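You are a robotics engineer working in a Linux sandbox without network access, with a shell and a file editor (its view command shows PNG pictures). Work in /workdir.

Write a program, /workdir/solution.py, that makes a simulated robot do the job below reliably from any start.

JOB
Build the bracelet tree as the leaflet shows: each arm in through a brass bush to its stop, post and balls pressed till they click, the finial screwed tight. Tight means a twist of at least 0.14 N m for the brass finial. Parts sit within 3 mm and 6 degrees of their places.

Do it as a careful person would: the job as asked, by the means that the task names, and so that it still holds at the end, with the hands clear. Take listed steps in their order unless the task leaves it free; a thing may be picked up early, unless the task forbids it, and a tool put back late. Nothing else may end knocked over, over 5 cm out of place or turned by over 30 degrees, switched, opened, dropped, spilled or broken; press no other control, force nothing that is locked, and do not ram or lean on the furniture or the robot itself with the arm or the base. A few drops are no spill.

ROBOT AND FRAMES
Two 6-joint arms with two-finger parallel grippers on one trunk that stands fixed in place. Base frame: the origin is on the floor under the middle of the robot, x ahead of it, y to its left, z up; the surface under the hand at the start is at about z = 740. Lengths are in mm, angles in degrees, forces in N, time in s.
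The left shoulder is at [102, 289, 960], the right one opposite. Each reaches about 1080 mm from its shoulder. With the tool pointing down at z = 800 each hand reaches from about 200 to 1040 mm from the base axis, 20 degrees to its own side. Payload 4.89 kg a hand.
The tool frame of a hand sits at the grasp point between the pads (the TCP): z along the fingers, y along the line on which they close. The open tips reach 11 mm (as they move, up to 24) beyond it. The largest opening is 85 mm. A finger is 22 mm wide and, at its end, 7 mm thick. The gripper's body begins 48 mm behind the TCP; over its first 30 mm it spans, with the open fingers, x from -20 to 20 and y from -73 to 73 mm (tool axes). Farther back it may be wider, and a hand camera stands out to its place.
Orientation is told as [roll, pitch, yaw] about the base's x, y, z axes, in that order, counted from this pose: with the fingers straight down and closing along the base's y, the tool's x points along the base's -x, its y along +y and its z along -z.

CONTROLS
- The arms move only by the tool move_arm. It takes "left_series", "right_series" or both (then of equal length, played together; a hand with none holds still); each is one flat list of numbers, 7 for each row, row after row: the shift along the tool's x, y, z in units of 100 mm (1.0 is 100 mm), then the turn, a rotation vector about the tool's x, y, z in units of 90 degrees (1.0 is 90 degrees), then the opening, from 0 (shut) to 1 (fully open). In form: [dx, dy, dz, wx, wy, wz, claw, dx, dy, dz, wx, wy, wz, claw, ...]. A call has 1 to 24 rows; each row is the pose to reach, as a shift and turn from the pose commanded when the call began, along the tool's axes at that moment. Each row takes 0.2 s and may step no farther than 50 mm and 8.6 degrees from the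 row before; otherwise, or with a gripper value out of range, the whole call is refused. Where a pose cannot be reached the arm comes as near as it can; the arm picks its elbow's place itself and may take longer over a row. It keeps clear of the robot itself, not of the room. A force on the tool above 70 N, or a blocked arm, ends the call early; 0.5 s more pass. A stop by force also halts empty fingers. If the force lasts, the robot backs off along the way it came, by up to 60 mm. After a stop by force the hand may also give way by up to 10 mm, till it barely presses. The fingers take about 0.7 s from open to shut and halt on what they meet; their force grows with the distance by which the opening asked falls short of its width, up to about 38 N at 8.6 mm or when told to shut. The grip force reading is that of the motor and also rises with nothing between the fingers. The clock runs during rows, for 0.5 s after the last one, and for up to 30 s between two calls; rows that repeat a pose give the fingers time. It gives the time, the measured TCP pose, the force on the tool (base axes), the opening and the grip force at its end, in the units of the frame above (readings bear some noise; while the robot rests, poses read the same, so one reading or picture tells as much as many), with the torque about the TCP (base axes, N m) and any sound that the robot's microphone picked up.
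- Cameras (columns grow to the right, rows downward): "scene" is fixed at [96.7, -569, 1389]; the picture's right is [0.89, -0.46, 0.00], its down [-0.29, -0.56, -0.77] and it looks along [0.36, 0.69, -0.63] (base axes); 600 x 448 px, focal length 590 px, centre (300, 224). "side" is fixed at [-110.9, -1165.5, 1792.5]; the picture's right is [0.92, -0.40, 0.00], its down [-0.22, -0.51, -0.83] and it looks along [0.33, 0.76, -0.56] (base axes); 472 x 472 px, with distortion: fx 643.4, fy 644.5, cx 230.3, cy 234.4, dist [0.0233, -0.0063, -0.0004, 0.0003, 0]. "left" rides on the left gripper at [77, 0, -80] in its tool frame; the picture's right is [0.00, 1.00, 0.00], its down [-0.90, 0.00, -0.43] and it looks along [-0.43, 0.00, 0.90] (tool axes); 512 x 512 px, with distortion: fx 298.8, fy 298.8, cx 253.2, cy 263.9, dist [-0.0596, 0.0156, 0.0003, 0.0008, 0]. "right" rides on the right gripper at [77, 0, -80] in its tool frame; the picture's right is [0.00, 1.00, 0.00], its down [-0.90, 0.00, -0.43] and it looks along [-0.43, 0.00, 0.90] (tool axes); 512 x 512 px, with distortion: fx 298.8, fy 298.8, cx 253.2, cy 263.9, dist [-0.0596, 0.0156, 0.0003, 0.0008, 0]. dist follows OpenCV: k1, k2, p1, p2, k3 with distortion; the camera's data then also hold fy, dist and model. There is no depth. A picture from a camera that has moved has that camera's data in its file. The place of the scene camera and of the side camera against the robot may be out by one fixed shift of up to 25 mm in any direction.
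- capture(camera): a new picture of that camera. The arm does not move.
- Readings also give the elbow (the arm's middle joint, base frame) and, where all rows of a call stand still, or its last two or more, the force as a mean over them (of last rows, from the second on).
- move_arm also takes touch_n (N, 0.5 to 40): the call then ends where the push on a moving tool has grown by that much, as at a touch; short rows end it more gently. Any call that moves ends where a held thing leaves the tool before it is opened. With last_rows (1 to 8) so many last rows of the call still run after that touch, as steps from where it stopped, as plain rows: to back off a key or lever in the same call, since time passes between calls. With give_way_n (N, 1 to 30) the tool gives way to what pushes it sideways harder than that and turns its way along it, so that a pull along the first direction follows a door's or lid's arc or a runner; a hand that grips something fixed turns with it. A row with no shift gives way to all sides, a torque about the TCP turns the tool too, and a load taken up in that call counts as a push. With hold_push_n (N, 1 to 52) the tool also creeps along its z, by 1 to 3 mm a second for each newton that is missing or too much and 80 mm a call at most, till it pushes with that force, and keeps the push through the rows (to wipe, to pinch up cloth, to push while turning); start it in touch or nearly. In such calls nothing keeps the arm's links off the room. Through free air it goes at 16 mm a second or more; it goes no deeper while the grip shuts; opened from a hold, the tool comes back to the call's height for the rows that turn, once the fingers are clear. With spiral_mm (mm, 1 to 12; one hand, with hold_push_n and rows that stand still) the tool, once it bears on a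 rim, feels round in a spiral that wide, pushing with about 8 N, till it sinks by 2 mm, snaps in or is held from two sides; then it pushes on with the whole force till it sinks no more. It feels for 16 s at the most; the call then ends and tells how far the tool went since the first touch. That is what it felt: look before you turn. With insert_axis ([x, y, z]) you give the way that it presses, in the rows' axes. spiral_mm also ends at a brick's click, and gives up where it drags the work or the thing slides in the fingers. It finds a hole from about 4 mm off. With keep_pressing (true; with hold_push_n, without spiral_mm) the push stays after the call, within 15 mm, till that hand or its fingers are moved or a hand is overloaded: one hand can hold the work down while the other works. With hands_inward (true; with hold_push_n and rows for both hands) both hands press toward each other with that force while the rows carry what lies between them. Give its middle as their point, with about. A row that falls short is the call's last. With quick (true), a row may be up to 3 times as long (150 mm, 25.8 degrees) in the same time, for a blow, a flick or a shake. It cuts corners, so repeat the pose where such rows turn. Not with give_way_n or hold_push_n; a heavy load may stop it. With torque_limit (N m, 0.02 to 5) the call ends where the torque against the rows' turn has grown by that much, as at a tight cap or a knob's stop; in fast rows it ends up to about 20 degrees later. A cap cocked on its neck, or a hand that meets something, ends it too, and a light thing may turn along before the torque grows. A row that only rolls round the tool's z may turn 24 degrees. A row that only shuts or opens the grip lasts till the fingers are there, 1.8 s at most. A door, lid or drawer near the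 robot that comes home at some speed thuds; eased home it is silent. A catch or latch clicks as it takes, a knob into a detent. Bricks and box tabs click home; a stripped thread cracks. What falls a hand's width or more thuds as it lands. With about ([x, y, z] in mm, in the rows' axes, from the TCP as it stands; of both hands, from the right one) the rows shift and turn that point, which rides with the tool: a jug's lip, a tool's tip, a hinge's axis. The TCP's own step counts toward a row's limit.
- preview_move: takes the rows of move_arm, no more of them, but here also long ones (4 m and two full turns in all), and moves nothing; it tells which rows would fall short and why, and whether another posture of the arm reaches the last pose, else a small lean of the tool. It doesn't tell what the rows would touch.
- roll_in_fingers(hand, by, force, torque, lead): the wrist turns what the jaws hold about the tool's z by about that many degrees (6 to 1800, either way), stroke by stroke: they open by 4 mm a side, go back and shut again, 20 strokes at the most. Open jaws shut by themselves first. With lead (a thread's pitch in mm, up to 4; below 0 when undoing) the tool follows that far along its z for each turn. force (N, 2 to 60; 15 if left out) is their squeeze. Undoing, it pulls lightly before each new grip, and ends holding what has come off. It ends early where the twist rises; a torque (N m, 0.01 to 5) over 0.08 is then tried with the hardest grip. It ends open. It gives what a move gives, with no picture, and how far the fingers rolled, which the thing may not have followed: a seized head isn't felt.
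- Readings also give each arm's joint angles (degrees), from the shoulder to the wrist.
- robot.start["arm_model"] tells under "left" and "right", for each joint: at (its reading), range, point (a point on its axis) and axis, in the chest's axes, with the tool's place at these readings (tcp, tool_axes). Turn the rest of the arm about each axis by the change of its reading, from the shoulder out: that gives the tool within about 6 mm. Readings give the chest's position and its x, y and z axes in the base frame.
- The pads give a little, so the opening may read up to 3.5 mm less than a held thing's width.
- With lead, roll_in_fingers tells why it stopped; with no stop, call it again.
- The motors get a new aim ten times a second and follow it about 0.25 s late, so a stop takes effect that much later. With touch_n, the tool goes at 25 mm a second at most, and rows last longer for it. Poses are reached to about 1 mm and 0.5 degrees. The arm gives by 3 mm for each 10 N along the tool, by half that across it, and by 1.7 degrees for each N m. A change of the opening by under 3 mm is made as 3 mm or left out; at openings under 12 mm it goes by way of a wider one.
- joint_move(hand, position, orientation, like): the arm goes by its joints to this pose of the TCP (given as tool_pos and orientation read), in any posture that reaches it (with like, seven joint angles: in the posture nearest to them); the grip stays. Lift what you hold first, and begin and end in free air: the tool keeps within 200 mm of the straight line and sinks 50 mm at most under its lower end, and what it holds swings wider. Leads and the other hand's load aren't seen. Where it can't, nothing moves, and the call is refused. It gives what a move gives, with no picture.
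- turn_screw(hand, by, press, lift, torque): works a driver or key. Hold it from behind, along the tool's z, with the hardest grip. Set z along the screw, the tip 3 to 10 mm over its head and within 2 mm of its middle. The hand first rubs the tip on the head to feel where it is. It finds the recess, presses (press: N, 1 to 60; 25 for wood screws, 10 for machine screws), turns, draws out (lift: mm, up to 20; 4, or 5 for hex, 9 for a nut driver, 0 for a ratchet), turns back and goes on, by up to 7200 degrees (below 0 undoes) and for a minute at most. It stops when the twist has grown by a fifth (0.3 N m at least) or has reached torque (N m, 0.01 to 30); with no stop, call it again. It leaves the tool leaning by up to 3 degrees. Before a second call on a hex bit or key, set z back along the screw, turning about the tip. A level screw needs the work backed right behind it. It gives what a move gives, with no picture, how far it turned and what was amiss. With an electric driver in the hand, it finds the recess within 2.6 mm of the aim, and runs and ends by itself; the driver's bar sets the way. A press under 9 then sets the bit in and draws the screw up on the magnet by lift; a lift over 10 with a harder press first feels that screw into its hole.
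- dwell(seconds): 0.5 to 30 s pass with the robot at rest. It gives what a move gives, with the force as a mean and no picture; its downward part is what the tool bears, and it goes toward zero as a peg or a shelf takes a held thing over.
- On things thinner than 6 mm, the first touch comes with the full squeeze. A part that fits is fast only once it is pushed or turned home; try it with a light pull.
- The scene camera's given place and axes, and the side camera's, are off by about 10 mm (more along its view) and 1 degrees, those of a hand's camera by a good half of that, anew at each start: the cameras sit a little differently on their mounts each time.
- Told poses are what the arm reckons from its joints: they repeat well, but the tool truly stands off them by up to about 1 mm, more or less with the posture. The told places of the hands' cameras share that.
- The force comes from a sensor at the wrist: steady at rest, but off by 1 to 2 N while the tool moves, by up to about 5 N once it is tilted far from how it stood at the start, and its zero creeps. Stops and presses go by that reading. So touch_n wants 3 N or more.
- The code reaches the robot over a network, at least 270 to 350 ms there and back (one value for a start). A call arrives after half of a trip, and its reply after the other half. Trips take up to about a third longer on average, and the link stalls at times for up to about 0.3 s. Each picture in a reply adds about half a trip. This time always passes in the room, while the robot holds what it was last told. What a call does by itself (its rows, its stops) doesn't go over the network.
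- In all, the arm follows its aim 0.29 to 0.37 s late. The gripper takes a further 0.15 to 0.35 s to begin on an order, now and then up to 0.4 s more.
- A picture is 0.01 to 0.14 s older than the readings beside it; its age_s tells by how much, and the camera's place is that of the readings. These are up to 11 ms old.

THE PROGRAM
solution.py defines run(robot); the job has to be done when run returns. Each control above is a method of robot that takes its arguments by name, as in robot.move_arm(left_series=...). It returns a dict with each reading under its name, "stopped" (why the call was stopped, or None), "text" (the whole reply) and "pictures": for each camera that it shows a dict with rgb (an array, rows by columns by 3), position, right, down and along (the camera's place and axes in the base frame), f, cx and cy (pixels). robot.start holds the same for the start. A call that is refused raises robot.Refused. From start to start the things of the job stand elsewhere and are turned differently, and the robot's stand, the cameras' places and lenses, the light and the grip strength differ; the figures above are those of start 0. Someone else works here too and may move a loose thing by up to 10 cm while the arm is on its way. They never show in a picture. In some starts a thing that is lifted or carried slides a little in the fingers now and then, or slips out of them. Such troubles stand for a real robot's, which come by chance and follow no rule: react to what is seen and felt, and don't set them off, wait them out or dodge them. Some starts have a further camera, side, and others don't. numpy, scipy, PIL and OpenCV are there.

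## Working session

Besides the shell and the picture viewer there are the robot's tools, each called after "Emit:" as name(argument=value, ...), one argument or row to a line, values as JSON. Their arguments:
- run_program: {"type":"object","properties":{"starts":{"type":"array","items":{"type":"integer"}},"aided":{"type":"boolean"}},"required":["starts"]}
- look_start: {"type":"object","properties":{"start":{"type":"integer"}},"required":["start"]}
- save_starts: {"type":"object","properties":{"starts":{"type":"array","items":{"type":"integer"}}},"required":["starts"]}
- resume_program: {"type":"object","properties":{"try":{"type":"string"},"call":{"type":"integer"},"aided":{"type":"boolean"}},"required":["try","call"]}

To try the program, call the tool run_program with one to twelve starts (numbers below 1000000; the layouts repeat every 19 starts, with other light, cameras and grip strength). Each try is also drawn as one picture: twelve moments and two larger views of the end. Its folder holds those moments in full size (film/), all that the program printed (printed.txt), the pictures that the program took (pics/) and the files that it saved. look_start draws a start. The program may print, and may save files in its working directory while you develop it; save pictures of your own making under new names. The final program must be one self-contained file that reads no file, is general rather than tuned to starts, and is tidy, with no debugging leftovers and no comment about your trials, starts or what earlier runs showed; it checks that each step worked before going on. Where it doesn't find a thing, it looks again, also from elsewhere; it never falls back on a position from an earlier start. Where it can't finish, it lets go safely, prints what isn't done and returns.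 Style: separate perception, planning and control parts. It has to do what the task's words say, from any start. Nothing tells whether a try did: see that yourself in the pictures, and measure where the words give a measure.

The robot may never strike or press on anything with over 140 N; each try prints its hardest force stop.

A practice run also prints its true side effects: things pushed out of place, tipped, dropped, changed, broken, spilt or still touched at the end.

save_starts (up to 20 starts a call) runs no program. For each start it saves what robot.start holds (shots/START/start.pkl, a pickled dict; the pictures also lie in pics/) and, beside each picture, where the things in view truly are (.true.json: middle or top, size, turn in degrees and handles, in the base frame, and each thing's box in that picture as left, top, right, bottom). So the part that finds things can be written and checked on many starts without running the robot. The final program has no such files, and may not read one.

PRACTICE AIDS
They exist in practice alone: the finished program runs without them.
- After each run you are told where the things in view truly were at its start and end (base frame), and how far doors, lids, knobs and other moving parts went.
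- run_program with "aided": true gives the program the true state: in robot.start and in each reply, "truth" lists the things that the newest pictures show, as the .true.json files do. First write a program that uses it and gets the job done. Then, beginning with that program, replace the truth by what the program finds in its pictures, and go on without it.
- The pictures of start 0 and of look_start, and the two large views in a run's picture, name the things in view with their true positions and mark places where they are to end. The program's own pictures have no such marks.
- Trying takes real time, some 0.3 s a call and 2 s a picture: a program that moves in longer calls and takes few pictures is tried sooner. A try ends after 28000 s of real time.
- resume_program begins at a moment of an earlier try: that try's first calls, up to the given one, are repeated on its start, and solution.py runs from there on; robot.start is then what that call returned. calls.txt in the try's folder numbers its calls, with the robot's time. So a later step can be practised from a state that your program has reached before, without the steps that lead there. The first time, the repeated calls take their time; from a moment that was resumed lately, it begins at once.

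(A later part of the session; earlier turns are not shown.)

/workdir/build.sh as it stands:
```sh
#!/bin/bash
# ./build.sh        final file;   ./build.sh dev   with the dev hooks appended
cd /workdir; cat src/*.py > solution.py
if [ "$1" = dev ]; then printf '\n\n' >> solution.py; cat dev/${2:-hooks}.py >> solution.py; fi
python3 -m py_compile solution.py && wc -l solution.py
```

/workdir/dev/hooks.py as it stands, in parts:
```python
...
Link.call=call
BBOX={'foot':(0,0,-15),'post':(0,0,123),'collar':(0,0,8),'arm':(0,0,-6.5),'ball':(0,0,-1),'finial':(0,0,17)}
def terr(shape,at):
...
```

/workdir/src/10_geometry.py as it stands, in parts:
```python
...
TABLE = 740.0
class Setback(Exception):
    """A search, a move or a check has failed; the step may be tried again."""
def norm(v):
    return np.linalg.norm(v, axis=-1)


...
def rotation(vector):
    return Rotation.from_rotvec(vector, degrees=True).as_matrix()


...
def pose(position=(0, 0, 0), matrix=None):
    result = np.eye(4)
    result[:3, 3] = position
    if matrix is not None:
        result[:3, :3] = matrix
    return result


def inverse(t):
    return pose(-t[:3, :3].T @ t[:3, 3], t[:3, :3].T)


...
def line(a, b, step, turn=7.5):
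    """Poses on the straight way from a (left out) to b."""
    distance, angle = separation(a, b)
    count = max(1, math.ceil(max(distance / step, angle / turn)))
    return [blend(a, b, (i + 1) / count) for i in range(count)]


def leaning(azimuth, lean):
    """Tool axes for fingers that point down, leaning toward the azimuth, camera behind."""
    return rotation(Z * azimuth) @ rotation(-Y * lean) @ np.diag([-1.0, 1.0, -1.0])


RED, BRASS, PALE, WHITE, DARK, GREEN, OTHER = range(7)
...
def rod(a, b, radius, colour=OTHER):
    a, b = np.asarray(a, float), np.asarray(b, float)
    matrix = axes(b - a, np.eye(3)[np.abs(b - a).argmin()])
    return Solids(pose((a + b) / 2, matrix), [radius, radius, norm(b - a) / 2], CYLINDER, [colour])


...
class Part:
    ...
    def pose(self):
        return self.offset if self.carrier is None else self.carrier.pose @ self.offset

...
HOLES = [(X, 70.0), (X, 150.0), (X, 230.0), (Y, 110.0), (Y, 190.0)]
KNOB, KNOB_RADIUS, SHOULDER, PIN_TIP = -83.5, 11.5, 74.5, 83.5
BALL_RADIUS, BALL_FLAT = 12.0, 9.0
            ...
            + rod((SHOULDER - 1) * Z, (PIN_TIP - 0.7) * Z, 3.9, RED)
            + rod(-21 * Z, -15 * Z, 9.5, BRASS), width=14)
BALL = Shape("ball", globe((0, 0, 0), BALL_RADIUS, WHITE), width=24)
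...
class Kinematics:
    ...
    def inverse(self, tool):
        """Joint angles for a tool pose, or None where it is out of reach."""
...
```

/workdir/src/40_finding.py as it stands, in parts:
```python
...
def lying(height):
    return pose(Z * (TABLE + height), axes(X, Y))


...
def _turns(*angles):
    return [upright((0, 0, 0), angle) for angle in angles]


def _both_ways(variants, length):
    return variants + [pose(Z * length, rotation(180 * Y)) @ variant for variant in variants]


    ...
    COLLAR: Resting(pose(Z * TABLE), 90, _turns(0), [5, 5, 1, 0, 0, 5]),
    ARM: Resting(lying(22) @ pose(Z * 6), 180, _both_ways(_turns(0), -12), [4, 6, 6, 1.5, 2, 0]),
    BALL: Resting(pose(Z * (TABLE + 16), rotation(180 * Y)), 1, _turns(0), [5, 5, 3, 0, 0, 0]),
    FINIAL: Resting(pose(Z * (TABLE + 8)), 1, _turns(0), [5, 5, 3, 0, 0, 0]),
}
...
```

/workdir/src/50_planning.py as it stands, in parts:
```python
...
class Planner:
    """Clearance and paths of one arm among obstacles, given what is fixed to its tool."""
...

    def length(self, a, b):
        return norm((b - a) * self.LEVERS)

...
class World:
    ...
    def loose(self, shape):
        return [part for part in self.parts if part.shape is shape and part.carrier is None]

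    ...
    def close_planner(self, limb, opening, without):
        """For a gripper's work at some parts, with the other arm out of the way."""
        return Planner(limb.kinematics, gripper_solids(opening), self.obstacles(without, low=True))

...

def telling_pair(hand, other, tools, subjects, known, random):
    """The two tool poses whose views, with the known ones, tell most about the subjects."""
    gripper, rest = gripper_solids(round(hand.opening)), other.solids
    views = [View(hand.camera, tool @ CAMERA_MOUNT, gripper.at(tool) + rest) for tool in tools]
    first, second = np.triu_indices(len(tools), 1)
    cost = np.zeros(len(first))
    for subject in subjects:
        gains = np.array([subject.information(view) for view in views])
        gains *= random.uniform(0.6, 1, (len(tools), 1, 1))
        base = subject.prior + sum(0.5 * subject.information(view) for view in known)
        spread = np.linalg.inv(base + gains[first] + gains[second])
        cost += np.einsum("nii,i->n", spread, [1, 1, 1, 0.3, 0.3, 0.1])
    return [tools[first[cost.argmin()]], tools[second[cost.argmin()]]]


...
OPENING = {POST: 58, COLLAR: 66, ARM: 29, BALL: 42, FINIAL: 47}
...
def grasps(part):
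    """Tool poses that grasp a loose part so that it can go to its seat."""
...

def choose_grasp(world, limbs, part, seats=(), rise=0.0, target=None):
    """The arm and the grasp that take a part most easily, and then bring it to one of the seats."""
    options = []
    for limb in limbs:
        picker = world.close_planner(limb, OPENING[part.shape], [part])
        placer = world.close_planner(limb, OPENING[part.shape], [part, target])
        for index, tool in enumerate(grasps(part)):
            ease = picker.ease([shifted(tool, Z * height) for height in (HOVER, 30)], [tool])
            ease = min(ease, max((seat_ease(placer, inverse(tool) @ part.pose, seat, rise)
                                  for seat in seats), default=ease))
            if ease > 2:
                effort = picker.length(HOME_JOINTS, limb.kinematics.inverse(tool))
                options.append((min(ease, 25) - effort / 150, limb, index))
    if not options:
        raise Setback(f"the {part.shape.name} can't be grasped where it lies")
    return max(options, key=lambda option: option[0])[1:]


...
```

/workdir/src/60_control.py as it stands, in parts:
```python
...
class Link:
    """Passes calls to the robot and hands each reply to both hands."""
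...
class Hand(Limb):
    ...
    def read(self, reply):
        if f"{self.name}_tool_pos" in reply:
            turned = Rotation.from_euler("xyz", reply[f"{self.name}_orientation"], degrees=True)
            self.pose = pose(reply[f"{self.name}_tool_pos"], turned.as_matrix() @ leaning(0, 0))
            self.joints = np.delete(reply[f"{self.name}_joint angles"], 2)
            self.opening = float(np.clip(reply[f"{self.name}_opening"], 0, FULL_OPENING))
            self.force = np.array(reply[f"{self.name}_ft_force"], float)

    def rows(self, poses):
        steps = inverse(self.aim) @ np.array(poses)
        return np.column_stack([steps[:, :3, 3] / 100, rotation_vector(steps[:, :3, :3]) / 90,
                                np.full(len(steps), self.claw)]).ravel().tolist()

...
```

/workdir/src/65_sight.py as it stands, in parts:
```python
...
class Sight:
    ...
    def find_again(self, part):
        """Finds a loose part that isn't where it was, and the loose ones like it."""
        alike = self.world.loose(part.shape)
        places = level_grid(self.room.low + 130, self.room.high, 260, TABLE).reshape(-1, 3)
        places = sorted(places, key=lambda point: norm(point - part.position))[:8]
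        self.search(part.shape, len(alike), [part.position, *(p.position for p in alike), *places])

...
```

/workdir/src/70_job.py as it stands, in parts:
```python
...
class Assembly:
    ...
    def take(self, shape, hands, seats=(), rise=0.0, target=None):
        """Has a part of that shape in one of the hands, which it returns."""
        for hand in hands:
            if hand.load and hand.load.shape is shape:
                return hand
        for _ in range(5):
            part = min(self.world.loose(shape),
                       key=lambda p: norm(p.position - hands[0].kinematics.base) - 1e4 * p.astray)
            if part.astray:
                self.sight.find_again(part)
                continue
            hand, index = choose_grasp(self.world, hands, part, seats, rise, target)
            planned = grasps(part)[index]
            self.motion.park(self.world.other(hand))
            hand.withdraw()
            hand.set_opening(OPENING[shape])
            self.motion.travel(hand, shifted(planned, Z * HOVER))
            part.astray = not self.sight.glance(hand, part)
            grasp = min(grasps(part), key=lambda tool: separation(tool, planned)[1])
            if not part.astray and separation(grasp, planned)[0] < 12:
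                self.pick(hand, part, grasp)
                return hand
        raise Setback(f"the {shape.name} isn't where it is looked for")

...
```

```bash
cd /workdir; python3 - <<'EOF'
import re
def sub(f,a,b,n=1):
    s=open(f).read(); assert a in s,(f,a); open(f,'w').write(s.replace(a,b) if n==0 else s.replace(a,b,n))
sub('src/10_geometry.py',"-83.5, 11.5, 74.5, 83.5","-82.7, 11.5, 72.0, 82.0")
sub('src/10_geometry.py',"rod(-21 * Z, -15 * Z, 9.5, BRASS)","rod(-20.2 * Z, -15 * Z, 9.45, BRASS)")
sub('src/40_finding.py',"lying(22) @ pose(Z * 6), 180, _both_ways(_turns(0), -12), [4, 6, 6, 1.5, 2, 0]","lying(24) @ pose(Z * 6), 180, _both_ways(_turns(0), -12), [4, 6, 6, 1.5, 2, 0]")
sub('src/40_finding.py',"pose(Z * (TABLE + 16), rotation(180 * Y)), 1, _turns(0), [5, 5, 3, 0, 0, 0]","pose(Z * (TABLE + 17), rotation(180 * Y)), 1, _turns(0), [5, 5, 1.5, 0, 0, 0]")
sub('src/40_finding.py',"pose(Z * (TABLE + 8)), 1, _turns(0), [5, 5, 3, 0, 0, 0]","pose(Z * (TABLE + 8)), 1, _turns(0), [5, 5, 1.5, 0, 0, 0]")
sub('src/50_planning.py','''def telling_pair(hand, other, tools, subjects, known, random):
    """The two tool poses whose views, with the known ones, tell most about the subjects."""
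''','''def telling_pair(hand, other, tools, subjects, known, random):
    """The two tool poses whose views, with the known ones, tell most about the subjects, unless
    others that tell nearly as much lie much nearer."""
''')
sub('src/50_planning.py','''    return [tools[first[cost.argmin()]], tools[second[cost.argmin()]]]''','''    joints = np.array([hand.kinematics.inverse(tool) for tool in tools])
    away = Planner.length(hand.joints, joints)
    cost *= 3000 + away[first] + away[second] + Planner.length(joints[first], joints[second])
    return [tools[first[cost.argmin()]], tools[second[cost.argmin()]]]''')
sub('src/50_planning.py','''    def length(self, a, b):
        return norm((b - a) * self.LEVERS)''','''    @classmethod
    def length(cls, a, b):
        return norm((b - a) * cls.LEVERS)''')
sub('src/50_planning.py','''def choose_grasp(world, limbs, part, seats=(), rise=0.0, target=None):
    """The arm and the grasp that take a part most easily, and then bring it to one of the seats."""
    options = []
    for limb in limbs:
        picker = world.close_planner(limb, OPENING[part.shape], [part])
        placer = world.close_planner(limb, OPENING[part.shape], [part, target])
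        for index, tool in enumerate(grasps(part)):
''','''def choose_grasp(world, limbs, parts, seats=(), rise=0.0, target=None):
    """The first of the parts that can be taken, with the arm and the grasp that take it most
    easily and then bring it to one of the seats."""
    for part in parts:
        options = _grasp_options(world, limbs, part, seats, rise, target)
        if options:
            return part, *max(options, key=lambda option: option[0])[1:]
    raise Setback(f"the {parts[0].shape.name} can't be grasped where it lies")


def _grasp_options(world, limbs, part, seats, rise, target):
    options = []
    for limb in limbs:
        picker = world.close_planner(limb, OPENING[part.shape], [part])
        placer = world.close_planner(limb, OPENING[part.shape], [part, target])
        for tool in grasps(part):
''')
sub('src/50_planning.py','''limb, index))
    if not options:
        raise Setback(f"the {part.shape.name} can't be grasped where it lies")
    return max(options, key=lambda option: option[0])[1:]
''','''limb, tool))
    return options
''')
sub('src/70_job.py','''            part = min(self.world.loose(shape),
                       key=lambda p: norm(p.position - hands[0].kinematics.base) - 1e4 * p.astray)
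            if part.astray:
                self.sight.find_again(part)
                continue
            hand, index = choose_grasp(self.world, hands, part, seats, rise, target)
            planned = grasps(part)[index]
''','''            for part in self.world.loose(shape):
                if part.astray:
                    self.sight.find_again(part)
            parts = sorted(self.world.loose(shape), key=lambda p: norm(p.position - self.foot.position))
            part, hand, planned = choose_grasp(self.world, hands, parts, seats, rise, target)
''')
EOF
sed -i "s/'arm':(0,0,-6.5)/'arm':(0,0,-5.8)/" dev/hooks.py; rm resume.txt stop.txt; ./build.sh dev
```

```text
2176 solution.py
```

Emit:
run_program(
  starts=[0,4,12,15],
  aided=true,
)

```text
start 0: the program ran to its end; ended at 899 s after 342 calls; force stops 0; side effects: tree arm is still touched; picture: runs/014_start0/film.png
truly, at the start (base frame, mm): weighted tree foot middle [568.0, 107.0, 755.0], turned 10.0 degrees; square collar middle [387.0, 165.0, 748.0], turned -68.0 degrees; cross arm middle [381.0, 460.0, 765.0], turned -94.0 degrees; cross arm middle [378.0, 418.0, 765.0], turned -94.0 degrees; cross arm middle [375.0, 377.0, 765.0], turned -94.0 degrees; cross arm middle [372.0, 336.0, 765.0], turned -94.0 degrees; cross arm middle [369.0, 293.0, 765.0], turned -94.0 degrees; tree post middle [355.0, -37.0, 755.0], turned -93.0 degrees; end ball middle [259.0, -121.0, 758.0], turned -99.0 degrees; end ball middle [249.0, -180.0, 758.0], turned -99.0 degrees; end ball middle [323.0, -131.0, 758.0], turned -99.0 degrees; end ball middle [313.0, -191.0, 758.0], turned -99.0 degrees; end ball middle [387.0, -142.0, 758.0], turned -99.0 degrees; brass finial middle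 [377.0, -201.0, 765.0], turned -99.0 degrees; arm rest board middle [381.0, 377.0, 752.0], turned -94.0 degrees; leaflet middle [767.0, 174.0, 873.0], turned -90.0 degrees
truly, at the end (base frame, mm): weighted tree foot middle [567.0, 108.0, 755.0], turned 173.0 degrees; square collar middle [567.0, 108.0, 778.0], turned 172.0 degrees; cross arm middle [381.0, 460.0, 765.0], turned -94.0 degrees; cross arm middle [378.0, 418.0, 765.0], turned -94.0 degrees; cross arm middle [375.0, 377.0, 765.0], turned -94.0 degrees; cross arm middle [372.0, 336.0, 765.0], turned -94.0 degrees; cross arm middle [579.0, 229.0, 840.0], turned 174.0 degrees; tree post middle [567.0, 108.0, 893.0], turned 83.0 degrees; end ball middle [259.0, -121.0, 758.0], turned -99.0 degrees; end ball middle [249.0, -180.0, 758.0], turned -99.0 degrees; end ball middle [323.0, -131.0, 758.0], turned -99.0 degrees; end ball middle [313.0, -191.0, 758.0], turned -99.0 degrees; end ball middle [387.0, -142.0, 758.0], turned -99.0 degrees; brass finial middle [377.0, -201.0, 765.0], turned -99.0 degrees; leaflet middle [767.0, 174.0, 873.0], turned -90.0 degrees; arm rest board middle [381.0, 377.0, 752.0], turned -94.0 degrees
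[84] setback: the foot isn't seen where it stood
[110] setback: the foot isn't seen where it stood
[209] setback: the collar sticks on the post
[301] setback: the post isn't seen where it stood
[311] setback: the post isn't seen where it stood
[322] setback: the post isn't seen where it stood
[332] setback: the post isn't seen where it stood
[342] setback: the post isn't seen where it stood
[342] FAILED at 3 arm 1 in its bush
calls 342 sim 899.0 real 1139 cpu 78

start 4: the program ran to its end; ended at 1215 s after 490 calls; force stops 0; side effects: tree arm is still touched; picture: runs/014_start4/film.png
truly, at the start (base frame, mm): weighted tree foot middle [541.0, -3.0, 755.0], turned -60.0 degrees; square collar middle [295.0, 95.0, 748.0], turned -96.0 degrees; cross arm middle [477.0, 316.0, 765.0], turned -64.0 degrees; cross arm middle [495.0, 278.0, 765.0], turned -64.0 degrees; cross arm middle [513.0, 240.0, 765.0], turned -64.0 degrees; cross arm middle [531.0, 203.0, 765.0], turned -64.0 degrees; cross arm middle [550.0, 165.0, 765.0], turned -64.0 degrees; tree post middle [457.0, -198.0, 755.0], turned -97.0 degrees; end ball middle [441.0, -360.0, 758.0], turned -64.0 degrees; end ball middle [467.0, -414.0, 758.0], turned -64.0 degrees; end ball middle [499.0, -331.0, 758.0], turned -64.0 degrees; end ball middle [525.0, -385.0, 758.0], turned -64.0 degrees; end ball middle [557.0, -302.0, 758.0], turned -64.0 degrees; brass finial middle [584.0, -356.0, 765.0], turned -64.0 degrees; knob board middle [512.0, -358.0, 747.0], turned -64.0 degrees; leaflet middle [789.0, 91.0, 873.0], turned -81.0 degrees
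truly, at the end (base frame, mm): weighted tree foot middle [541.0, -2.0, 755.0], turned -95.0 degrees; square collar middle [541.0, -2.0, 778.0], turned 175.0 degrees; cross arm middle [477.0, 316.0, 765.0], turned -64.0 degrees; cross arm middle [552.0, 118.0, 880.0], turned 175.0 degrees; cross arm middle [547.0, -2.0, 1000.0], turned 85.0 degrees; cross arm middle [547.0, -2.0, 920.0], turned 86.0 degrees; cross arm middle [547.0, -2.0, 840.0], turned 85.0 degrees; tree post middle [541.0, -2.0, 893.0], turned -5.0 degrees; end ball middle [441.0, -360.0, 758.0], turned -64.0 degrees; end ball middle [467.0, -414.0, 758.0], turned -64.0 degrees; end ball middle [499.0, -331.0, 758.0], turned -64.0 degrees; end ball middle [525.0, -385.0, 758.0], turned -64.0 degrees; end ball middle [557.0, -302.0, 758.0], turned -64.0 degrees; brass finial middle [584.0, -356.0, 765.0], turned -64.0 degrees; arm rest board middle [519.0, 244.0, 752.0], turned -64.0 degrees; leaflet middle [789.0, 91.0, 873.0], turned -81.0 degrees
[75] setback: the post slipped out of the right hand
[113] setback: the tenon met the rim of the socket
[123] setback: the post isn't seen in the right hand
[167] setback: the left hand shut on 0 mm instead of 46
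[445] setback: the post isn't seen where it stood
[456] setback: the post isn't seen where it stood
[467] setback: the post isn't seen where it stood
[478] setback: the post isn't seen where it stood
[490] setback: the post isn't seen where it stood
[490] FAILED at 6 arm 4 in its bush
calls 490 sim 1215.3 real 1459 cpu 98

start 12: the program ran to its end; ended at 685 s after 254 calls; force stops 0; side effects: tree arm is still touched; picture: runs/014_start12/film.png
truly, at the start (base frame, mm): weighted tree foot middle [497.0, -56.0, 755.0], turned 21.0 degrees; square collar middle [357.0, -17.0, 748.0], turned 36.0 degrees; cross arm middle [549.0, 296.0, 765.0], turned -95.0 degrees; cross arm middle [545.0, 254.0, 765.0], turned -95.0 degrees; cross arm middle [542.0, 212.0, 765.0], turned -95.0 degrees; cross arm middle [538.0, 171.0, 765.0], turned -95.0 degrees; cross arm middle [534.0, 128.0, 765.0], turned -95.0 degrees; tree post middle [418.0, -257.0, 755.0], turned -77.0 degrees; end ball middle [378.0, -365.0, 758.0], turned -103.0 degrees; end ball middle [365.0, -423.0, 758.0], turned -103.0 degrees; end ball middle [442.0, -379.0, 758.0], turned -103.0 degrees; end ball middle [428.0, -438.0, 758.0], turned -103.0 degrees; end ball middle [505.0, -394.0, 758.0], turned -103.0 degrees; brass finial middle [491.0, -453.0, 765.0], turned -103.0 degrees; arm rest board middle [548.0, 212.0, 752.0], turned -95.0 degrees; salt lamp middle [624.0, -611.0, 835.0], turned -90.0 degrees
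truly, at the end (base frame, mm): weighted tree foot middle [497.0, -54.0, 755.0], turned -94.0 degrees; square collar middle [497.0, -54.0, 778.0], turned -94.0 degrees; cross arm middle [549.0, 296.0, 765.0], turned -95.0 degrees; cross arm middle [545.0, 254.0, 765.0], turned -95.0 degrees; cross arm middle [542.0, 212.0, 765.0], turned -95.0 degrees; cross arm middle [538.0, 171.0, 765.0], turned -95.0 degrees; cross arm middle [506.0, 66.0, 840.0], turned 175.0 degrees; tree post middle [497.0, -54.0, 893.0], turned 86.0 degrees; end ball middle [378.0, -365.0, 758.0], turned -103.0 degrees; end ball middle [365.0, -423.0, 758.0], turned -103.0 degrees; end ball middle [442.0, -379.0, 758.0], turned -103.0 degrees; end ball middle [428.0, -438.0, 758.0], turned -103.0 degrees; end ball middle [505.0, -394.0, 758.0], turned -103.0 degrees; brass finial middle [491.0, -453.0, 765.0], turned -103.0 degrees; arm rest board middle [548.0, 212.0, 752.0], turned -95.0 degrees; leaflet middle [790.0, -140.0, 873.0], turned -84.0 degrees
[85] setback: the foot isn't seen where it stood
[210] setback: the post isn't seen where it stood
[221] setback: the post isn't seen where it stood
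[232] setback: the post isn't seen where it stood
[243] setback: the post isn't seen where it stood
[254] setback: the post isn't seen where it stood
[254] FAILED at 3 arm 1 in its bush
calls 254 sim 684.5 real 857 cpu 81

start 15: the program ran to its end; ended at 522 s after 199 calls; force stops 3, the hardest at 92 N; side effects: tree collar is still touched; picture: runs/014_start15/film.png
truly, at the start (base frame, mm): weighted tree foot middle [320.0, 30.0, 755.0], turned 18.0 degrees; square collar middle [549.0, -23.0, 748.0], turned -106.0 degrees; cross arm middle [365.0, 370.0, 765.0], turned -122.0 degrees; cross arm middle [343.0, 335.0, 765.0], turned -122.0 degrees; cross arm middle [320.0, 299.0, 765.0], turned -122.0 degrees; cross arm middle [299.0, 265.0, 765.0], turned -122.0 degrees; cross arm middle [276.0, 228.0, 765.0], turned -122.0 degrees; tree post middle [350.0, -118.0, 755.0], turned -94.0 degrees; end ball middle [254.0, -216.0, 758.0], turned -102.0 degrees; end ball middle [242.0, -275.0, 758.0], turned -102.0 degrees; end ball middle [317.0, -229.0, 758.0], turned -102.0 degrees; end ball middle [305.0, -288.0, 758.0], turned -102.0 degrees; end ball middle [381.0, -243.0, 758.0], turned -102.0 degrees; brass finial middle [369.0, -301.0, 765.0], turned -102.0 degrees; leaflet middle [730.0, -58.0, 873.0], turned -79.0 degrees; knob board middle [311.0, -259.0, 747.0], turned -102.0 degrees
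truly, at the end (base frame, mm): weighted tree foot middle [330.0, -29.0, 755.0], turned -16.0 degrees; square collar middle [321.0, 27.0, 1058.0], turned 107.0 degrees; cross arm middle [365.0, 370.0, 765.0], turned -122.0 degrees; cross arm middle [343.0, 335.0, 765.0], turned -122.0 degrees; cross arm middle [320.0, 299.0, 765.0], turned -122.0 degrees; cross arm middle [299.0, 265.0, 765.0], turned -122.0 degrees; cross arm middle [276.0, 228.0, 765.0], turned -122.0 degrees; tree post middle [330.0, -29.0, 893.0], turned 164.0 degrees; end ball middle [254.0, -216.0, 758.0], turned -102.0 degrees; end ball middle [242.0, -275.0, 758.0], turned -102.0 degrees; end ball middle [317.0, -229.0, 758.0], turned -102.0 degrees; end ball middle [305.0, -288.0, 758.0], turned -102.0 degrees; end ball middle [381.0, -243.0, 758.0], turned -102.0 degrees; brass finial middle [369.0, -301.0, 765.0], turned -102.0 degrees; blue lead middle [311.0, -540.0, 743.0]; arm rest board middle [326.0, 296.0, 752.0], turned -122.0 degrees
[140] setback: the post isn't seen where it stood
[155] setback: the post isn't seen where it stood
[172] setback: the post isn't seen where it stood
[182] setback: the post isn't seen where it stood
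[199] setback: the post isn't seen where it stood
[199] FAILED at 2 collar on the post
calls 199 sim 521.6 real 667 cpu 67
```

```bash
cd /workdir; awk '/STEP 2/{p=1} p' runs/014_start15/log.txt | cut -c1-230 | head -44; for s in 0 4 12; do echo == $s; grep -E "FIT|setback" runs/014_start$s/log.txt | cut -c1-150 | awk 'NR<=22'; done
```

```text
[112 244s] STEP 2 collar on the post
[113 250s]     mv {'right_series': 24} [ 534.  -343.2 1071.3] F[-0.9  0.9 -0.7] o58.8   
[114 255s]     mv {'right_series': 19} [ 340.8 -594.2 1145.3] F[-0.2  0.6 -0.1] o58.8   
[115 257s]     mv {'left_series': 3} [ 330.3  479.6 1169.5] F[-0.5  0.2  0.1] o66.4   
[116 263s]     mv {'left_series': 23} [566.4   9.8 856.7] F[-0.7  0.2 -0.7] o66.4   
[117 264s]     mv {'left_series': 2} [551.3 -17.  839.6] F[-0.5  0.2 -0.3] o66.4   
[118 264s] FIT fit_0118_004_collar s0.70 n187 moved [-1.52 -0.64  0.81] turn [ 0.    0.   -0.37] err [-0.67 -1.37 -0.24] yaw -106.0 tilt 0
[119 267s]     mv {'left_series': 3} [550.4 -17.5 810.2] F[-0.7 -0.6 -0.5] o66.4   
[120 270s]     mv {'left_series': 10, 'touch_n': 7} [550.4 -17.4 764.9] F[-0.4 -0.6 -0.3] o66.4   
[121 271s]     mv {'left_series': 2} [550.4 -17.4 765. ] F[-0.5 -0.6 -0.2] o66.4   
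[122 272s]     mv {'left_series': 2} [550.4 -17.4 765. ] F[-0.4 -0.4 -0.1] o66.4   
[123 275s]     mv {'left_series': 3} [550.4 -17.4 765. ] F[-0.9 -0.4 -0.1] o45.9   
[124 277s]     mv {'left_series': 5} [550.2 -17.5 781. ] F[-0.6 -0.3 -2.6] o45.9   
[125 279s]     mv {'left_series': 5} [549.8 -17.7 839.7] F[-0.7 -0.4 -2.4] o45.9   
[126 281s]     mv {'right_series': 3} [ 340.7 -594.  1145.5] F[0.2 0.7 0. ] o58.8   
[127 286s]     mv {'left_series': 18} [425.8 -68.7 905.7] F[ 0.2 -0.2 -3.9] o45.9   
[128 291s]     mv {'left_series': 19} [ 281.7  -34.6 1070.4] F[-0.6 -0.3 -1.8] o45.9   
[129 294s]     mv {'left_series': 12} [ 322.9   21.7 1074.1] F[-0.4 -0.3 -1. ] o45.9   
[131 297s]     mv {'right_series': 3} [ 340.7 -594.1 1145.5] F[-0.5  0.9 -0.8] o85.0   
[132 306s]     mv {'right_series': 24} [ 445.5 -205.4 1396.7] F[-0.1  0.3 -2.2] o85.0   
[133 309s]     mv {'right_series': 24} [ 316.8  -55.3 1430.5] F[ 0.  -0.6 -1.6] o85.0   
[134 310s]     mv {'right_series': 5} [ 316.6  -55.3 1430.5] F[ 0.  -0.7 -1.3] o85.0   
[135 315s]     mv {'right_series': 21} [ 267.7    4.1 1101.6] F[-0.2  0.7 -0.1] o85.0   
[137 318s]     mv {'right_series': 5} [ 261.6   24.4 1101.5] F[ 0.1  0.4 -0.3] o85.0   
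[139 324s]     mv {'right_series': 24} [ 217.3   -3.2 1301. ] F[ 0.   0.3 -1.1] o85.0   
[140 326s]     mv {'right_series': 24} [ 289.7  -45.8 1177.1] F[0.2 0.7 0.3] o85.0   
[140 326s] FIT fit_0140_005_post s0.04 n521 moved [7.49 3.41 0.03] turn [-0.   -0.02  0.3 ] err [-2.21 61.54  0.03] yaw 164.0 tilt 0
[140 326s] setback: the post isn't seen where it stood
[141 329s]     mv {'right_series': 24} [ 289.6  -45.6 1177.3] F[0.1 0.7 0. ] o85.0   
[142 331s]     mv {'right_series': 24} [ 289.6  -45.6 1177.3] F[-0.1  1.1  0.2] o85.0   
[143 333s]     mv {'right_series': 15} [ 258.2  -84.7 1096.7] F[-1.   2.8  2. ] o85.0 stopped in row 7 (right hand): the force on the tool passed its limit at 88 N (the readings are from after the stop) (hand on the other arm); th
[144 340s]     mv {'right_series': 24} [ 258.6 -143.5 1416.4] F[-0.1 -0.6 -1.6] o85.0   
[145 346s]     mv {'right_series': 22} [ 330.  -559.5 1174.9] F[ 0.2  1.  -0.2] o85.0   
[146 348s]     mv {'left_series': 3} [ 316.2   15.8 1058.2] F[-0.2 -0.2 -0.9] o45.9   
[147 349s]     mv {'left_series': 3} [ 322.    22.  1074.4] F[-0.9 -0.4 -1.5] o45.9   
[149 358s]     mv {'right_series': 24} [ 295.1  -30.6 1468.4] F[ 0.7 -0.4 -1.5] o85.0   
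[150 364s]     mv {'right_series': 24} [ 267.6    3.5 1101.2] F[ 0.1  0.7 -0.5] o85.0   
[152 367s]     mv {'right_series': 5} [ 262.2   22.9 1101.1] F[-0.4  0.  -1.1] o85.0   
[154 373s]     mv {'right_series': 24} [ 219.2   -3.7 1300.3] F[ 0.   0.6 -0.8] o85.0   
[155 375s]     mv {'right_series': 24} [ 285.8  -40.7 1191.2] F[ 0.3  1.  -0.4] o85.0   
[155 375s] FIT fit_0155_006_post s0.02 n529 moved [ 2.9   1.77 -0.02] turn [-0.01 -0.01  0.57] err [-6.83 59.88 -0.02] yaw 164.0 tilt 0
[155 375s] setback: the post isn't seen where it stood
[156 378s]     mv {'right_series': 24} [ 285.7  -40.7 1191.3] F[ 0.5  1.  -0.4] o85.0   
[157 380s]     mv {'right_series': 24} [ 285.7  -40.7 1191.3] F[ 0.4  1.2 -0.5] o85.0   
== 0
[70 169s] FIT fit_0070_001_post s1.00 n146 moved [-0.14  0.35  0.59] turn [-0.32  0.1   0.  ] err [ 0.28 -0.31 -0.13] yaw -93.0 tilt 90
[84 203s] FIT fit_0084_002_foot s0.53 n445 moved [-0.82 -0.98 -0.1 ] turn [ 0.06 -0.15  0.86] err [ 0.42 -1.53 -1.35] yaw 10.0 tilt 0
[84 203s] setback: the foot isn't seen where it stood
[103 260s] FIT fit_0103_003_foot s0.58 n426 moved [-0.98 -0.89 -1.05] turn [ 0.06  0.   -3.54] err [ 0.04 -1.5  -1.27] yaw 10.0 tilt 0
[103 260s] FIT fit_0103_004_post s0.60 n342 moved [-0.89 -2.58 -0.91] turn [-0.36 -0.38  0.1 ] err [ 0.12 -1.31 -0.47] yaw -76.0 tilt 0
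[110 276s] FIT fit_0110_005_foot s0.51 n445 moved [ 0.33  0.29 -0.96] turn [ 0.1  -0.03 -0.22] err [ 0.37 -1.2  -0.96] yaw 10.0 tilt 0
[110 276s] setback: the foot isn't seen where it stood
[129 333s] FIT fit_0129_006_foot s0.58 n424 moved [-0.86 -0.96 -1.35] turn [ 0.03  0.   -3.09] err [ 0.02 -1.49 -1.24] yaw 10.0 tilt 0
[129 333s] FIT fit_0129_007_post s0.59 n343 moved [ 0.11  0.19 -1.15] turn [-0.02  0.15 -0.06] err [-0.23 -1.4  -0.57] yaw -76.0 tilt 1
[158 390s] FIT fit_0158_008_collar s0.97 n189 moved [-2.32 -1.29  0.  ] turn [ 0.   -0.    0.77] err [-1.48 -0.83 -1.41] yaw -68.0 tilt 0
[178 449s] FIT fit_0178_009_post s0.70 n579 moved [0.2  1.62 0.04] turn [ 0.14  0.01 -0.64] err [0.55 0.2  0.04] yaw -80.0 tilt 0
[178 449s] FIT fit_0178_010_collar s0.85 n229 moved [ 0.58 -1.08  1.25] turn [-0.3  -0.78 -0.68] err [0.29 0.16 0.15] yaw -170.0 tilt 0
[209 504s] setback: the collar sticks on the post
[222 543s] FIT fit_0222_011_post s0.68 n595 moved [-0.09 -0.43  0.09] turn [ 0.13 -0.05  0.26] err [ 0.44 -0.37  0.09] yaw -80.0 tilt 0
[222 543s] FIT fit_0222_012_collar s0.79 n299 moved [0.13 0.74 0.31] turn [0.8  0.63 1.41] err [ 0.35 -0.48 -0.02] yaw 11.0 tilt 1
[247 595s] FIT fit_0247_013_post s0.94 n109 moved [-0.13 -0.6  -0.51] turn [ 0.02 -0.04  0.17] err [ 0.08 -1.   -0.51] yaw -80.0 tilt 0
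[265 641s] FIT fit_0265_014_post s0.82 n113 moved [ 0.26  1.41 -0.18] turn [-0.02 -0.   -0.21] err [ 0.97  0.43 -0.18] yaw 2.0 tilt 0
[280 680s] FIT fit_0280_015_arm s0.93 n190 moved [-0.11 -0.42 -0.05] turn [-0.12  0.02 -0.  ] err [ 1.33 -0.24 -0.7 ] yaw -94.0 tilt 90
[301 739s] FIT fit_0301_016_post s0.53 n367 moved [ 0.33 -0.    0.18] turn [-0.03  0.04 -0.36] err [ 0.43 -0.04  0.19] yaw 83.0 tilt 0
[301 739s] setback: the post isn't seen where it stood
[311 779s] FIT fit_0311_017_post s0.53 n510 moved [ 0.26 -0.07  0.19] turn [-0.06  0.01 -0.1 ] err [ 0.39 -0.14  0.19] yaw 83.0 tilt 0
[311 779s] setback: the post isn't seen where it stood
== 4
[68 157s] FIT fit_0068_001_post s1.00 n205 moved [ 0.36 -0.35 -0.05] turn [-0.46  0.02  0.  ] err [-0.51  1.02 -0.55] yaw -97.0 tilt 90
[75 170s] setback: the post slipped out of the right hand
[86 192s] FIT fit_0086_002_post s1.00 n156 moved [-0.46  0.38  0.75] turn [ 0.33 -0.01  0.  ] err [-0.46  0.43 -0.72] yaw -95.0 tilt 90
[106 240s] FIT fit_0106_003_foot s0.57 n424 moved [ 0.5  -0.41 -0.05] turn [ 0.06 -0.03  0.38] err [-0.49 -0.01 -0.6 ] yaw -60.0 tilt 0
[106 240s] FIT fit_0106_004_post s0.56 n312 moved [-0.65  0.2   2.33] turn [ 1.24  0.4  -0.97] err [ 0.62 -0.73  1.8 ] yaw 30.0 tilt 0
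[113 251s] setback: the tenon met the rim of the socket
[123 277s] FIT fit_0123_005_foot s0.61 n427 moved [ 0.05 -0.07 -0.5 ] turn [ 0.04 -0.01 -0.18] err [-0.45 -0.08 -0.5 ] yaw -60.0 tilt 0
[123 277s] FIT fit_0123_006_post s0.55 n314 moved [ 0.19 -0.37 -0.68] turn [-0.01  0.04  0.38] err [ 0.92 -1.39  1.65] yaw 31.0 tilt 1
[123 277s] setback: the post isn't seen in the right hand
[132 300s] FIT fit_0132_007_foot s0.60 n427 moved [-0.11  0.17 -0.49] turn [ 0.05 -0.03 -0.04] err [-0.55  0.09 -0.49] yaw -60.0 tilt 0
[132 300s] FIT fit_0132_008_post s0.66 n315 moved [ 0.92 -1.57 -2.48] turn [-1.01 -0.05  0.56] err [ 0.29 -0.71 -0.18] yaw 31.0 tilt 1
[158 350s] FIT fit_0158_009_collar s0.96 n187 moved [-0.49 -0.56 -0.86] turn [-0.   -0.   -0.17] err [-1.21  0.64 -0.92] yaw -96.0 tilt 0
[167 366s] setback: the left hand shut on 0 mm instead of 46
[171 372s] FIT fit_0171_010_collar s0.00 n187 moved [-0.05 -0.06  0.  ] turn [-0.   -0.    0.01] err [ 9.75 98.57 -0.92] yaw -93.0 tilt 0
[183 399s] FIT fit_0183_011_collar s0.93 n187 moved [ 0.84 -1.67 -0.62] turn [ 0.    0.   -0.43] err [ 0.43 -1.43 -1.35] yaw -93.0 tilt 0
[201 446s] FIT fit_0201_012_post s0.78 n576 moved [ 0.08 -0.18  0.29] turn [ 0.25 -0.11 -0.09] err [-0.53  0.51  0.29] yaw 30.0 tilt 0
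[201 446s] FIT fit_0201_013_collar s0.81 n296 moved [0.99 0.74 1.66] turn [ 0.06 -0.23  0.07] err [ 0.67 -0.42  0.29] yaw -150.0 tilt 0
[231 510s] FIT fit_0231_014_post s0.72 n113 moved [-0.04  0.9  -0.4 ] turn [ 0.02 -0.04 -0.12] err [-0.44  0.88 -0.4 ] yaw 30.0 tilt 0
[246 547s] FIT fit_0246_015_arm s0.97 n191 moved [ 0.01 -0.77 -1.47] turn [-0.56  0.13  0.  ] err [-0.33 -0.21 -0.63] yaw -64.0 tilt 90
[265 603s] FIT fit_0265_016_post s0.56 n436 moved [0.34 0.19 0.45] turn [ 0.08 -0.08 -0.72] err [0.12 1.12 0.43] yaw 84.0 tilt 0
[265 603s] FIT fit_0265_017_arm s0.90 n323 moved [-0.7  -0.65  1.  ] turn [ 0.06 -0.35  0.  ] err [-0.58 -0.35  0.  ] yaw 174.0 tilt 90
[296 661s] FIT fit_0296_018_arm s0.96 n189 moved [0.03 0.17 1.94] turn [ 0.34  0.   -0.  ] err [-0.12  0.9  -0.43] yaw -64.0 tilt 90
== 12
[66 155s] FIT fit_0066_001_post s1.00 n178 moved [-0.31 -0.04  0.55] turn [ 0.35 -0.03 -0.  ] err [-0.42  1.   -0.28] yaw -77.0 tilt 90
[85 199s] FIT fit_0085_002_foot s0.53 n378 moved [ 0.62 -0.9   0.13] turn [ 0.02 -0.01  0.19] err [-0.   -0.19 -0.03] yaw 21.0 tilt 0
[85 199s] setback: the foot isn't seen where it stood
[105 256s] FIT fit_0105_003_foot s0.62 n363 moved [-0.91 -1.12 -0.73] turn [ 0.05 -0.12  0.75] err [-1.73 -0.77 -0.52] yaw 21.0 tilt 0
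[105 256s] FIT fit_0105_004_post s0.86 n341 moved [0.77 1.13 0.8 ] turn [-0.33  0.29 -0.04] err [ 0.18 -0.73  0.33] yaw -161.0 tilt 0
[131 308s] FIT fit_0131_005_collar s0.94 n189 moved [-0.67  1.15 -0.82] turn [-0.   -0.   -0.06] err [-1.07  1.7  -0.33] yaw 36.0 tilt 0
[148 351s] FIT fit_0148_006_post s0.59 n443 moved [0.42 1.7  0.6 ] turn [0.03 0.21 0.64] err [-0.86  1.01  0.6 ] yaw -160.0 tilt 0
[148 351s] FIT fit_0148_007_collar s0.86 n300 moved [-0.09 -1.62  0.83] turn [-0.35 -0.21  0.02] err [-0.17  0.14  0.21] yaw 20.0 tilt 0
[176 410s] FIT fit_0176_008_post s0.64 n158 moved [ 0.73  0.1  -0.5 ] turn [ 0.05  0.03 -0.14] err [ 0.5   0.91 -0.5 ] yaw -160.0 tilt 0
[189 444s] FIT fit_0189_009_arm s0.84 n188 moved [ 0.61  0.25 -0.97] turn [-0.4   0.01 -0.  ] err [ 0.69  0.71 -0.62] yaw -95.0 tilt 90
[210 506s] FIT fit_0210_010_post s0.54 n515 moved [-0.4   0.84  0.25] turn [ 0.07 -0.07  0.38] err [-0.42  0.05  0.24] yaw 86.0 tilt 0
[210 506s] setback: the post isn't seen where it stood
[221 552s] FIT fit_0221_011_post s0.53 n526 moved [-0.07  0.71  0.14] turn [ 0.13 -0.11  0.16] err [-0.09 -0.12  0.11] yaw 86.0 tilt 0
[221 552s] setback: the post isn't seen where it stood
[232 598s] FIT fit_0232_012_post s0.53 n488 moved [-0.07  0.78  0.47] turn [ 0.13 -0.14  0.33] err [-0.06 -0.08  0.43] yaw 86.0 tilt 0
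[232 598s] setback: the post isn't seen where it stood
[243 644s] FIT fit_0243_013_post s0.53 n489 moved [-0.02  0.95  0.48] turn [ 0.13 -0.13  0.32] err [-0.    0.1   0.45] yaw 86.0 tilt 0
[243 644s] setback: the post isn't seen where it stood
[254 684s] FIT fit_0254_014_post s0.53 n513 moved [-0.2   0.97  0.22] turn [ 0.04 -0.07  0.29] err [-0.27  0.19  0.21] yaw 86.0 tilt 0
[254 684s] setback: the post isn't seen where it stood
```

View /workdir/runs/014_start15/film.png

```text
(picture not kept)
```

```bash
cd /workdir; ls runs/014_start15/pics | tail -22 | tr '\n' ' '; ls runs/014_start15/film | tr '\n' ' '; sed -n '108,150p' runs/014_start15/calls.txt | tr '\n' ';'; grep -E "stopped|FIT" runs/014_start15/log.txt | cut -c1-420 | head; awk '/STEP 1/{p=1} /STEP 2/{exit} p' runs/014_start15/log.txt | cut -c1-200 | tail -8
```

```text
186_right.json 186_right.png 188_right.json 188_right.png 199_left.json 199_left.png 204_right.json 204_right.png 206_right.json 206_right.png 212_left.json 212_left.png 216_right.json 216_right.png 218_right.json 218_right.png 229_left.json 229_left.png 233_right.json 233_right.png 236_right.json 236_right.png 00_0s.png 01_26s.png 02_51s.png 03_74s.png 04_102s.png 05_132s.png 06_184s.png 07_229s.png 08_286s.png 09_346s.png 10_433s.png 11_522s.png 108 237.0 s move_arm;109 238.6 s move_arm;110 240.2 s move_arm;111 242.4 s move_arm;112 243.9 s move_arm;113 250.4 s move_arm;114 255.3 s move_arm;115 257.4 s move_arm;116 263.1 s move_arm;117 264.5 s move_arm;118 264.8 s capture;119 266.7 s move_arm;120 269.6 s move_arm;121 271.0 s move_arm;122 272.4 s move_arm;123 275.2 s move_arm;124 277.1 s move_arm;125 279.1 s move_arm;126 280.7 s move_arm;127 285.8 s move_arm;128 290.6 s move_arm;129 294.0 s move_arm;130 294.4 s capture;131 296.9 s move_arm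;132 305.6 s move_arm;133 308.6 s move_arm;134 309.8 s move_arm;135 315.3 s move_arm;136 315.7 s capture;137 317.9 s move_arm;138 318.2 s capture;139 324.1 s move_arm;140 326.3 s move_arm;141 329.4 s move_arm;142 330.6 s move_arm;143 332.9 s move_arm;144 340.5 s move_arm;145 345.9 s move_arm;146 347.5 s move_arm;147 349.1 s move_arm;148 349.4 s capture;149 358.5 s move_arm;150 364.2 s move_arm;[68 160s] FIT fit_0068_001_post s1.00 n183 moved [-0.25  0.05 -0.26] turn [-0.2   0.05 -0.  ] err [ 0.79  0.12 -0.99] yaw -94.0 tilt 90
[88 206s] FIT fit_0088_002_foot s0.70 n441 moved [-0.7  -0.24  0.65] turn [ 0.06 -0.1  -0.43] err [ 0.26 -0.86  0.13] yaw 18.0 tilt 0
[88 206s] FIT fit_0088_003_post s0.86 n500 moved [-1.32  1.35  0.81] turn [ 0.22  0.18 -0.38] err [-0.12  0.35  0.6 ] yaw -162.0 tilt 1
[118 264s] FIT fit_0118_004_collar s0.70 n187 moved [-1.52 -0.64  0.81] turn [ 0.    0.   -0.37] err [-0.67 -1.37 -0.24] yaw -106.0 tilt 0
[140 326s] FIT fit_0140_005_post s0.04 n521 moved [7.49 3.41 0.03] turn [-0.   -0.02  0.3 ] err [-2.21 61.54  0.03] yaw 164.0 tilt 0
[143 333s]     mv {'right_series': 15} [ 258.2  -84.7 1096.7] F[-1.   2.8  2. ] o85.0 stopped in row 7 (right hand): the force on the tool passed its limit at 88 N (the readings are from after the stop) (hand on the other arm); the commanded pose is now the measured one  
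[155 375s] FIT fit_0155_006_post s0.02 n529 moved [ 2.9   1.77 -0.02] turn [-0.01 -0.01  0.57] err [-6.83 59.88 -0.02] yaw 164.0 tilt 0
[158 382s]     mv {'right_series': 16} [ 256.4  -81.3 1096.3] F[-0.2  2.3  0.8] o85.0 stopped in row 8 (right hand): the force on the tool passed its limit at 90 N (the readings are from after the stop) (hand on the other arm); the commanded pose is now the measured one  
[172 433s] FIT fit_0172_007_post s0.06 n531 moved [3.98 2.51 0.07] turn [ 0.   -0.02 -0.03] err [-5.73 60.65  0.07] yaw 164.0 tilt 0
[182 462s] FIT fit_0182_008_post s0.05 n465 moved [4.05 2.44 0.02] turn [-0.   -0.01  0.58] err [-5.69 60.55  0.02] yaw 164.0 tilt 0
[105 232s]     mv {'right_series': 3} [316.3  41.7 874.8] F[-1.7  1.1 -2.9] o30.0   
[106 234s]     mv {'right_series': 3} [316.3  41.7 873.7] F[-1.7  1.5  1. ] o30.0   
[107 235s]     mv {'right_series': 3} [316.1  41.5 873.6] F[-1.5  1.6  6.4] o30.0   
[108 237s]     mv {'right_series': 3} [316.2  42.1 873.4] F[-2.1 -0.2 12.4] o30.0   
[109 239s]     mv {'right_series': 3} [316.2  42.2 872.5] F[-3.4  1.5 13. ] o30.0  snap 
[110 240s]     mv {'right_series': 3} [316.2  42.2 872.5] F[-1.3  0.7 -2. ] o30.0   
[111 242s]     mv {'right_series': 3} [316.2  42.2 872.5] F[-1.4  0.7 -1.7] o58.8   
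[112 244s]     mv {'right_series': 6} [309.8  63.1 887.4] F[-1.3  0.3 -2.4] o58.8   
```

```bash
cd /workdir; cat > dev/p1.py <<'EOF'
np.set_printoptions(precision=1,suppress=True,linewidth=200)
def run(robot):
    L=Link(robot); l,r=L.hands
    for goal in (pose((560,400,1050),leaning(0,0)), pose((150,0,1100),leaning(0,0)), pose((250,100,1000),leaning(-75,55)), pose((600,-100,1100),leaning(0,0)),pose((1500,-100,1100),leaning(0,0))):
        P=line(r.aim,goal,80,30)
        rep=robot.preview_move(right_series=r.rows(P))
        print({k:v for k,v in rep.items() if k!='pictures'})
    import inspect
    print([m for m in dir(robot) if not m.startswith('_')])
EOF
./build.sh dev p1
```

```text
2114 solution.py
```

Emit:
run_program(
  starts=[0],
  aided=true,
)

```text
start 0: the program ran to its end; ended at 2 s after 5 calls; force stops 0; side effects: none; picture: runs/015_start0/film.png
truly, at the start (base frame, mm): weighted tree foot middle [568.0, 107.0, 755.0], turned 10.0 degrees; square collar middle [387.0, 165.0, 748.0], turned -68.0 degrees; cross arm middle [381.0, 460.0, 765.0], turned -94.0 degrees; cross arm middle [378.0, 418.0, 765.0], turned -94.0 degrees; cross arm middle [375.0, 377.0, 765.0], turned -94.0 degrees; cross arm middle [372.0, 336.0, 765.0], turned -94.0 degrees; cross arm middle [369.0, 293.0, 765.0], turned -94.0 degrees; tree post middle [355.0, -37.0, 755.0], turned -93.0 degrees; end ball middle [259.0, -121.0, 758.0], turned -99.0 degrees; end ball middle [249.0, -180.0, 758.0], turned -99.0 degrees; end ball middle [323.0, -131.0, 758.0], turned -99.0 degrees; end ball middle [313.0, -191.0, 758.0], turned -99.0 degrees; end ball middle [387.0, -142.0, 758.0], turned -99.0 degrees; brass finial middle [377.0, -201.0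, 765.0], turned -99.0 degrees; arm rest board middle [381.0, 377.0, 752.0], turned -94.0 degrees; leaflet middle [767.0, 174.0, 873.0], turned -90.0 degrees
truly, at the end (base frame, mm): weighted tree foot middle [568.0, 107.0, 755.0], turned 10.0 degrees; square collar middle [387.0, 165.0, 748.0], turned -68.0 degrees; cross arm middle [381.0, 460.0, 765.0], turned -94.0 degrees; cross arm middle [378.0, 418.0, 765.0], turned -94.0 degrees; cross arm middle [375.0, 377.0, 765.0], turned -94.0 degrees; cross arm middle [372.0, 336.0, 765.0], turned -94.0 degrees; cross arm middle [369.0, 293.0, 765.0], turned -94.0 degrees; tree post middle [355.0, -37.0, 755.0], turned -93.0 degrees; end ball middle [259.0, -121.0, 758.0], turned -99.0 degrees; end ball middle [249.0, -180.0, 758.0], turned -99.0 degrees; end ball middle [323.0, -131.0, 758.0], turned -99.0 degrees; end ball middle [313.0, -191.0, 758.0], turned -99.0 degrees; end ball middle [387.0, -142.0, 758.0], turned -99.0 degrees; brass finial middle [377.0, -201.0, 765.0], turned -99.0 degrees; arm rest board middle [381.0, 377.0, 752.0], turned -94.0 degrees; leaflet middle [767.0, 174.0, 873.0], turned -90.0 degrees
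', 'right hand would fall short': 'row 4, 5, 6, 7, 8, 9, 10, 11, 12 (row 4: joint 3 at its end (1 is at the shoulder); short by 31.0 mm and 0.0 degrees; no clear posture reaches the last pose from here)', 'truth': [{'name': 'weighted tree foot', 'centre': [568.0, 107.0, 755.0], 'size': [140.0, 140.0, 30.0], 'yaw': 10.0, 'tilt': 0, 'foot_top_z': [740.0, 770.0]}, {'name': 'square collar', 'centre': [387.0, 165.0, 748.0], 'size': [46.0, 46.0, 16.0], 'yaw': -68.0, 'tilt': 0, 'foot_top_z': [740.0, 756.0]}, {'name': 'cross arm', 'centre': [381.0, 460.0, 765.0], 'size': [23.0, 23.0, 177.0], 'yaw': -94.0, 'tilt': 90, 'foot_top_z': [752.0, 778.0]}, {'name': 'cross arm', 'centre': [378.0, 418.0, 765.0], 'size': [23.0, 23.0, 177.0], 'yaw': -94.0, 'tilt': 90, 'foot_top_z': [752.0, 778.0]}, {'name': 'cross arm', 'centre': [375.0, 377.0, 765.0], 'size': [23.0, 23.0, 177.0], 'yaw': -94.0, 'tilt': 90, 'foot_top_z': [752.0, 778.0]}, {'name': 'cross arm', 'centre': [372.0, 336.0, 765.0], 'size': [23.0, 23.0, 177.0], 'yaw': -94.0, 'tilt': 90, 'foot_top_z': [752.0, 778.0]}, {'name': 'cross arm', 'centre': [369.0, 293.0, 765.0], 'size': [23.0, 23.0, 177.0], 'yaw': -94.0, 'tilt': 90, 'foot_top_z': [752.0, 778.0]}, {'name': 'tree post', 'centre': [355.0, -37.0, 755.0], 'size': [30.0, 30.0, 282.0], 'yaw': -93.0, 'tilt': 90, 'foot_top_z': [740.0, 770.0]}, {'name': 'end ball', 'centre': [259.0, -121.0, 758.0], 'size': [24.0, 23.0, 21.0], 'yaw': -99.0, 'tilt': 0, 'foot_top_z': [748.0, 769.0]}, {'name': 'end ball', 'centre': [249.0, -180.0, 758.0], 'size': [24.0, 23.0, 21.0], 'yaw': -99.0, 'tilt': 0, 'foot_top_z': [748.0, 769.0]}, {'name': 'end ball', 'centre': [323.0, -131.0, 758.0], 'size': [24.0, 23.0, 21.0], 'yaw': -99.0, 'tilt': 0, 'foot_top_z': [748.0, 769.0]}, {'name': 'end ball', 'centre':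 [313.0, -191.0, 758.0], 'size': [24.0, 23.0, 21.0], 'yaw': -99.0, 'tilt': 0, 'foot_top_z': [748.0, 769.0]}, {'name': 'end ball', 'centre': [387.0, -142.0, 758.0], 'size': [24.0, 23.0, 21.0], 'yaw': -99.0, 'tilt': 0, 'foot_top_z': [748.0, 769.0]}, {'name': 'brass finial', 'centre': [377.0, -201.0, 765.0], 'size': [28.0, 27.0, 34.0], 'yaw': -99.0, 'tilt': 0, 'foot_top_z': [748.0, 782.0]}, {'name': 'arm rest board', 'centre': [381.0, 377.0, 752.0], 'size': [220.0, 140.0, 25.0], 'yaw': -94.0, 'tilt': 0, 'foot_top_z': [740.0, 765.0]}, {'name': 'leaflet', 'centre': [767.0, 174.0, 873.0], 'size': [420.0, 193.0, 265.0], 'yaw': -90.0, 'tilt': 0, 'foot_top_z': [740.0, 1005.0]}]}
['Refused', 'start']
```

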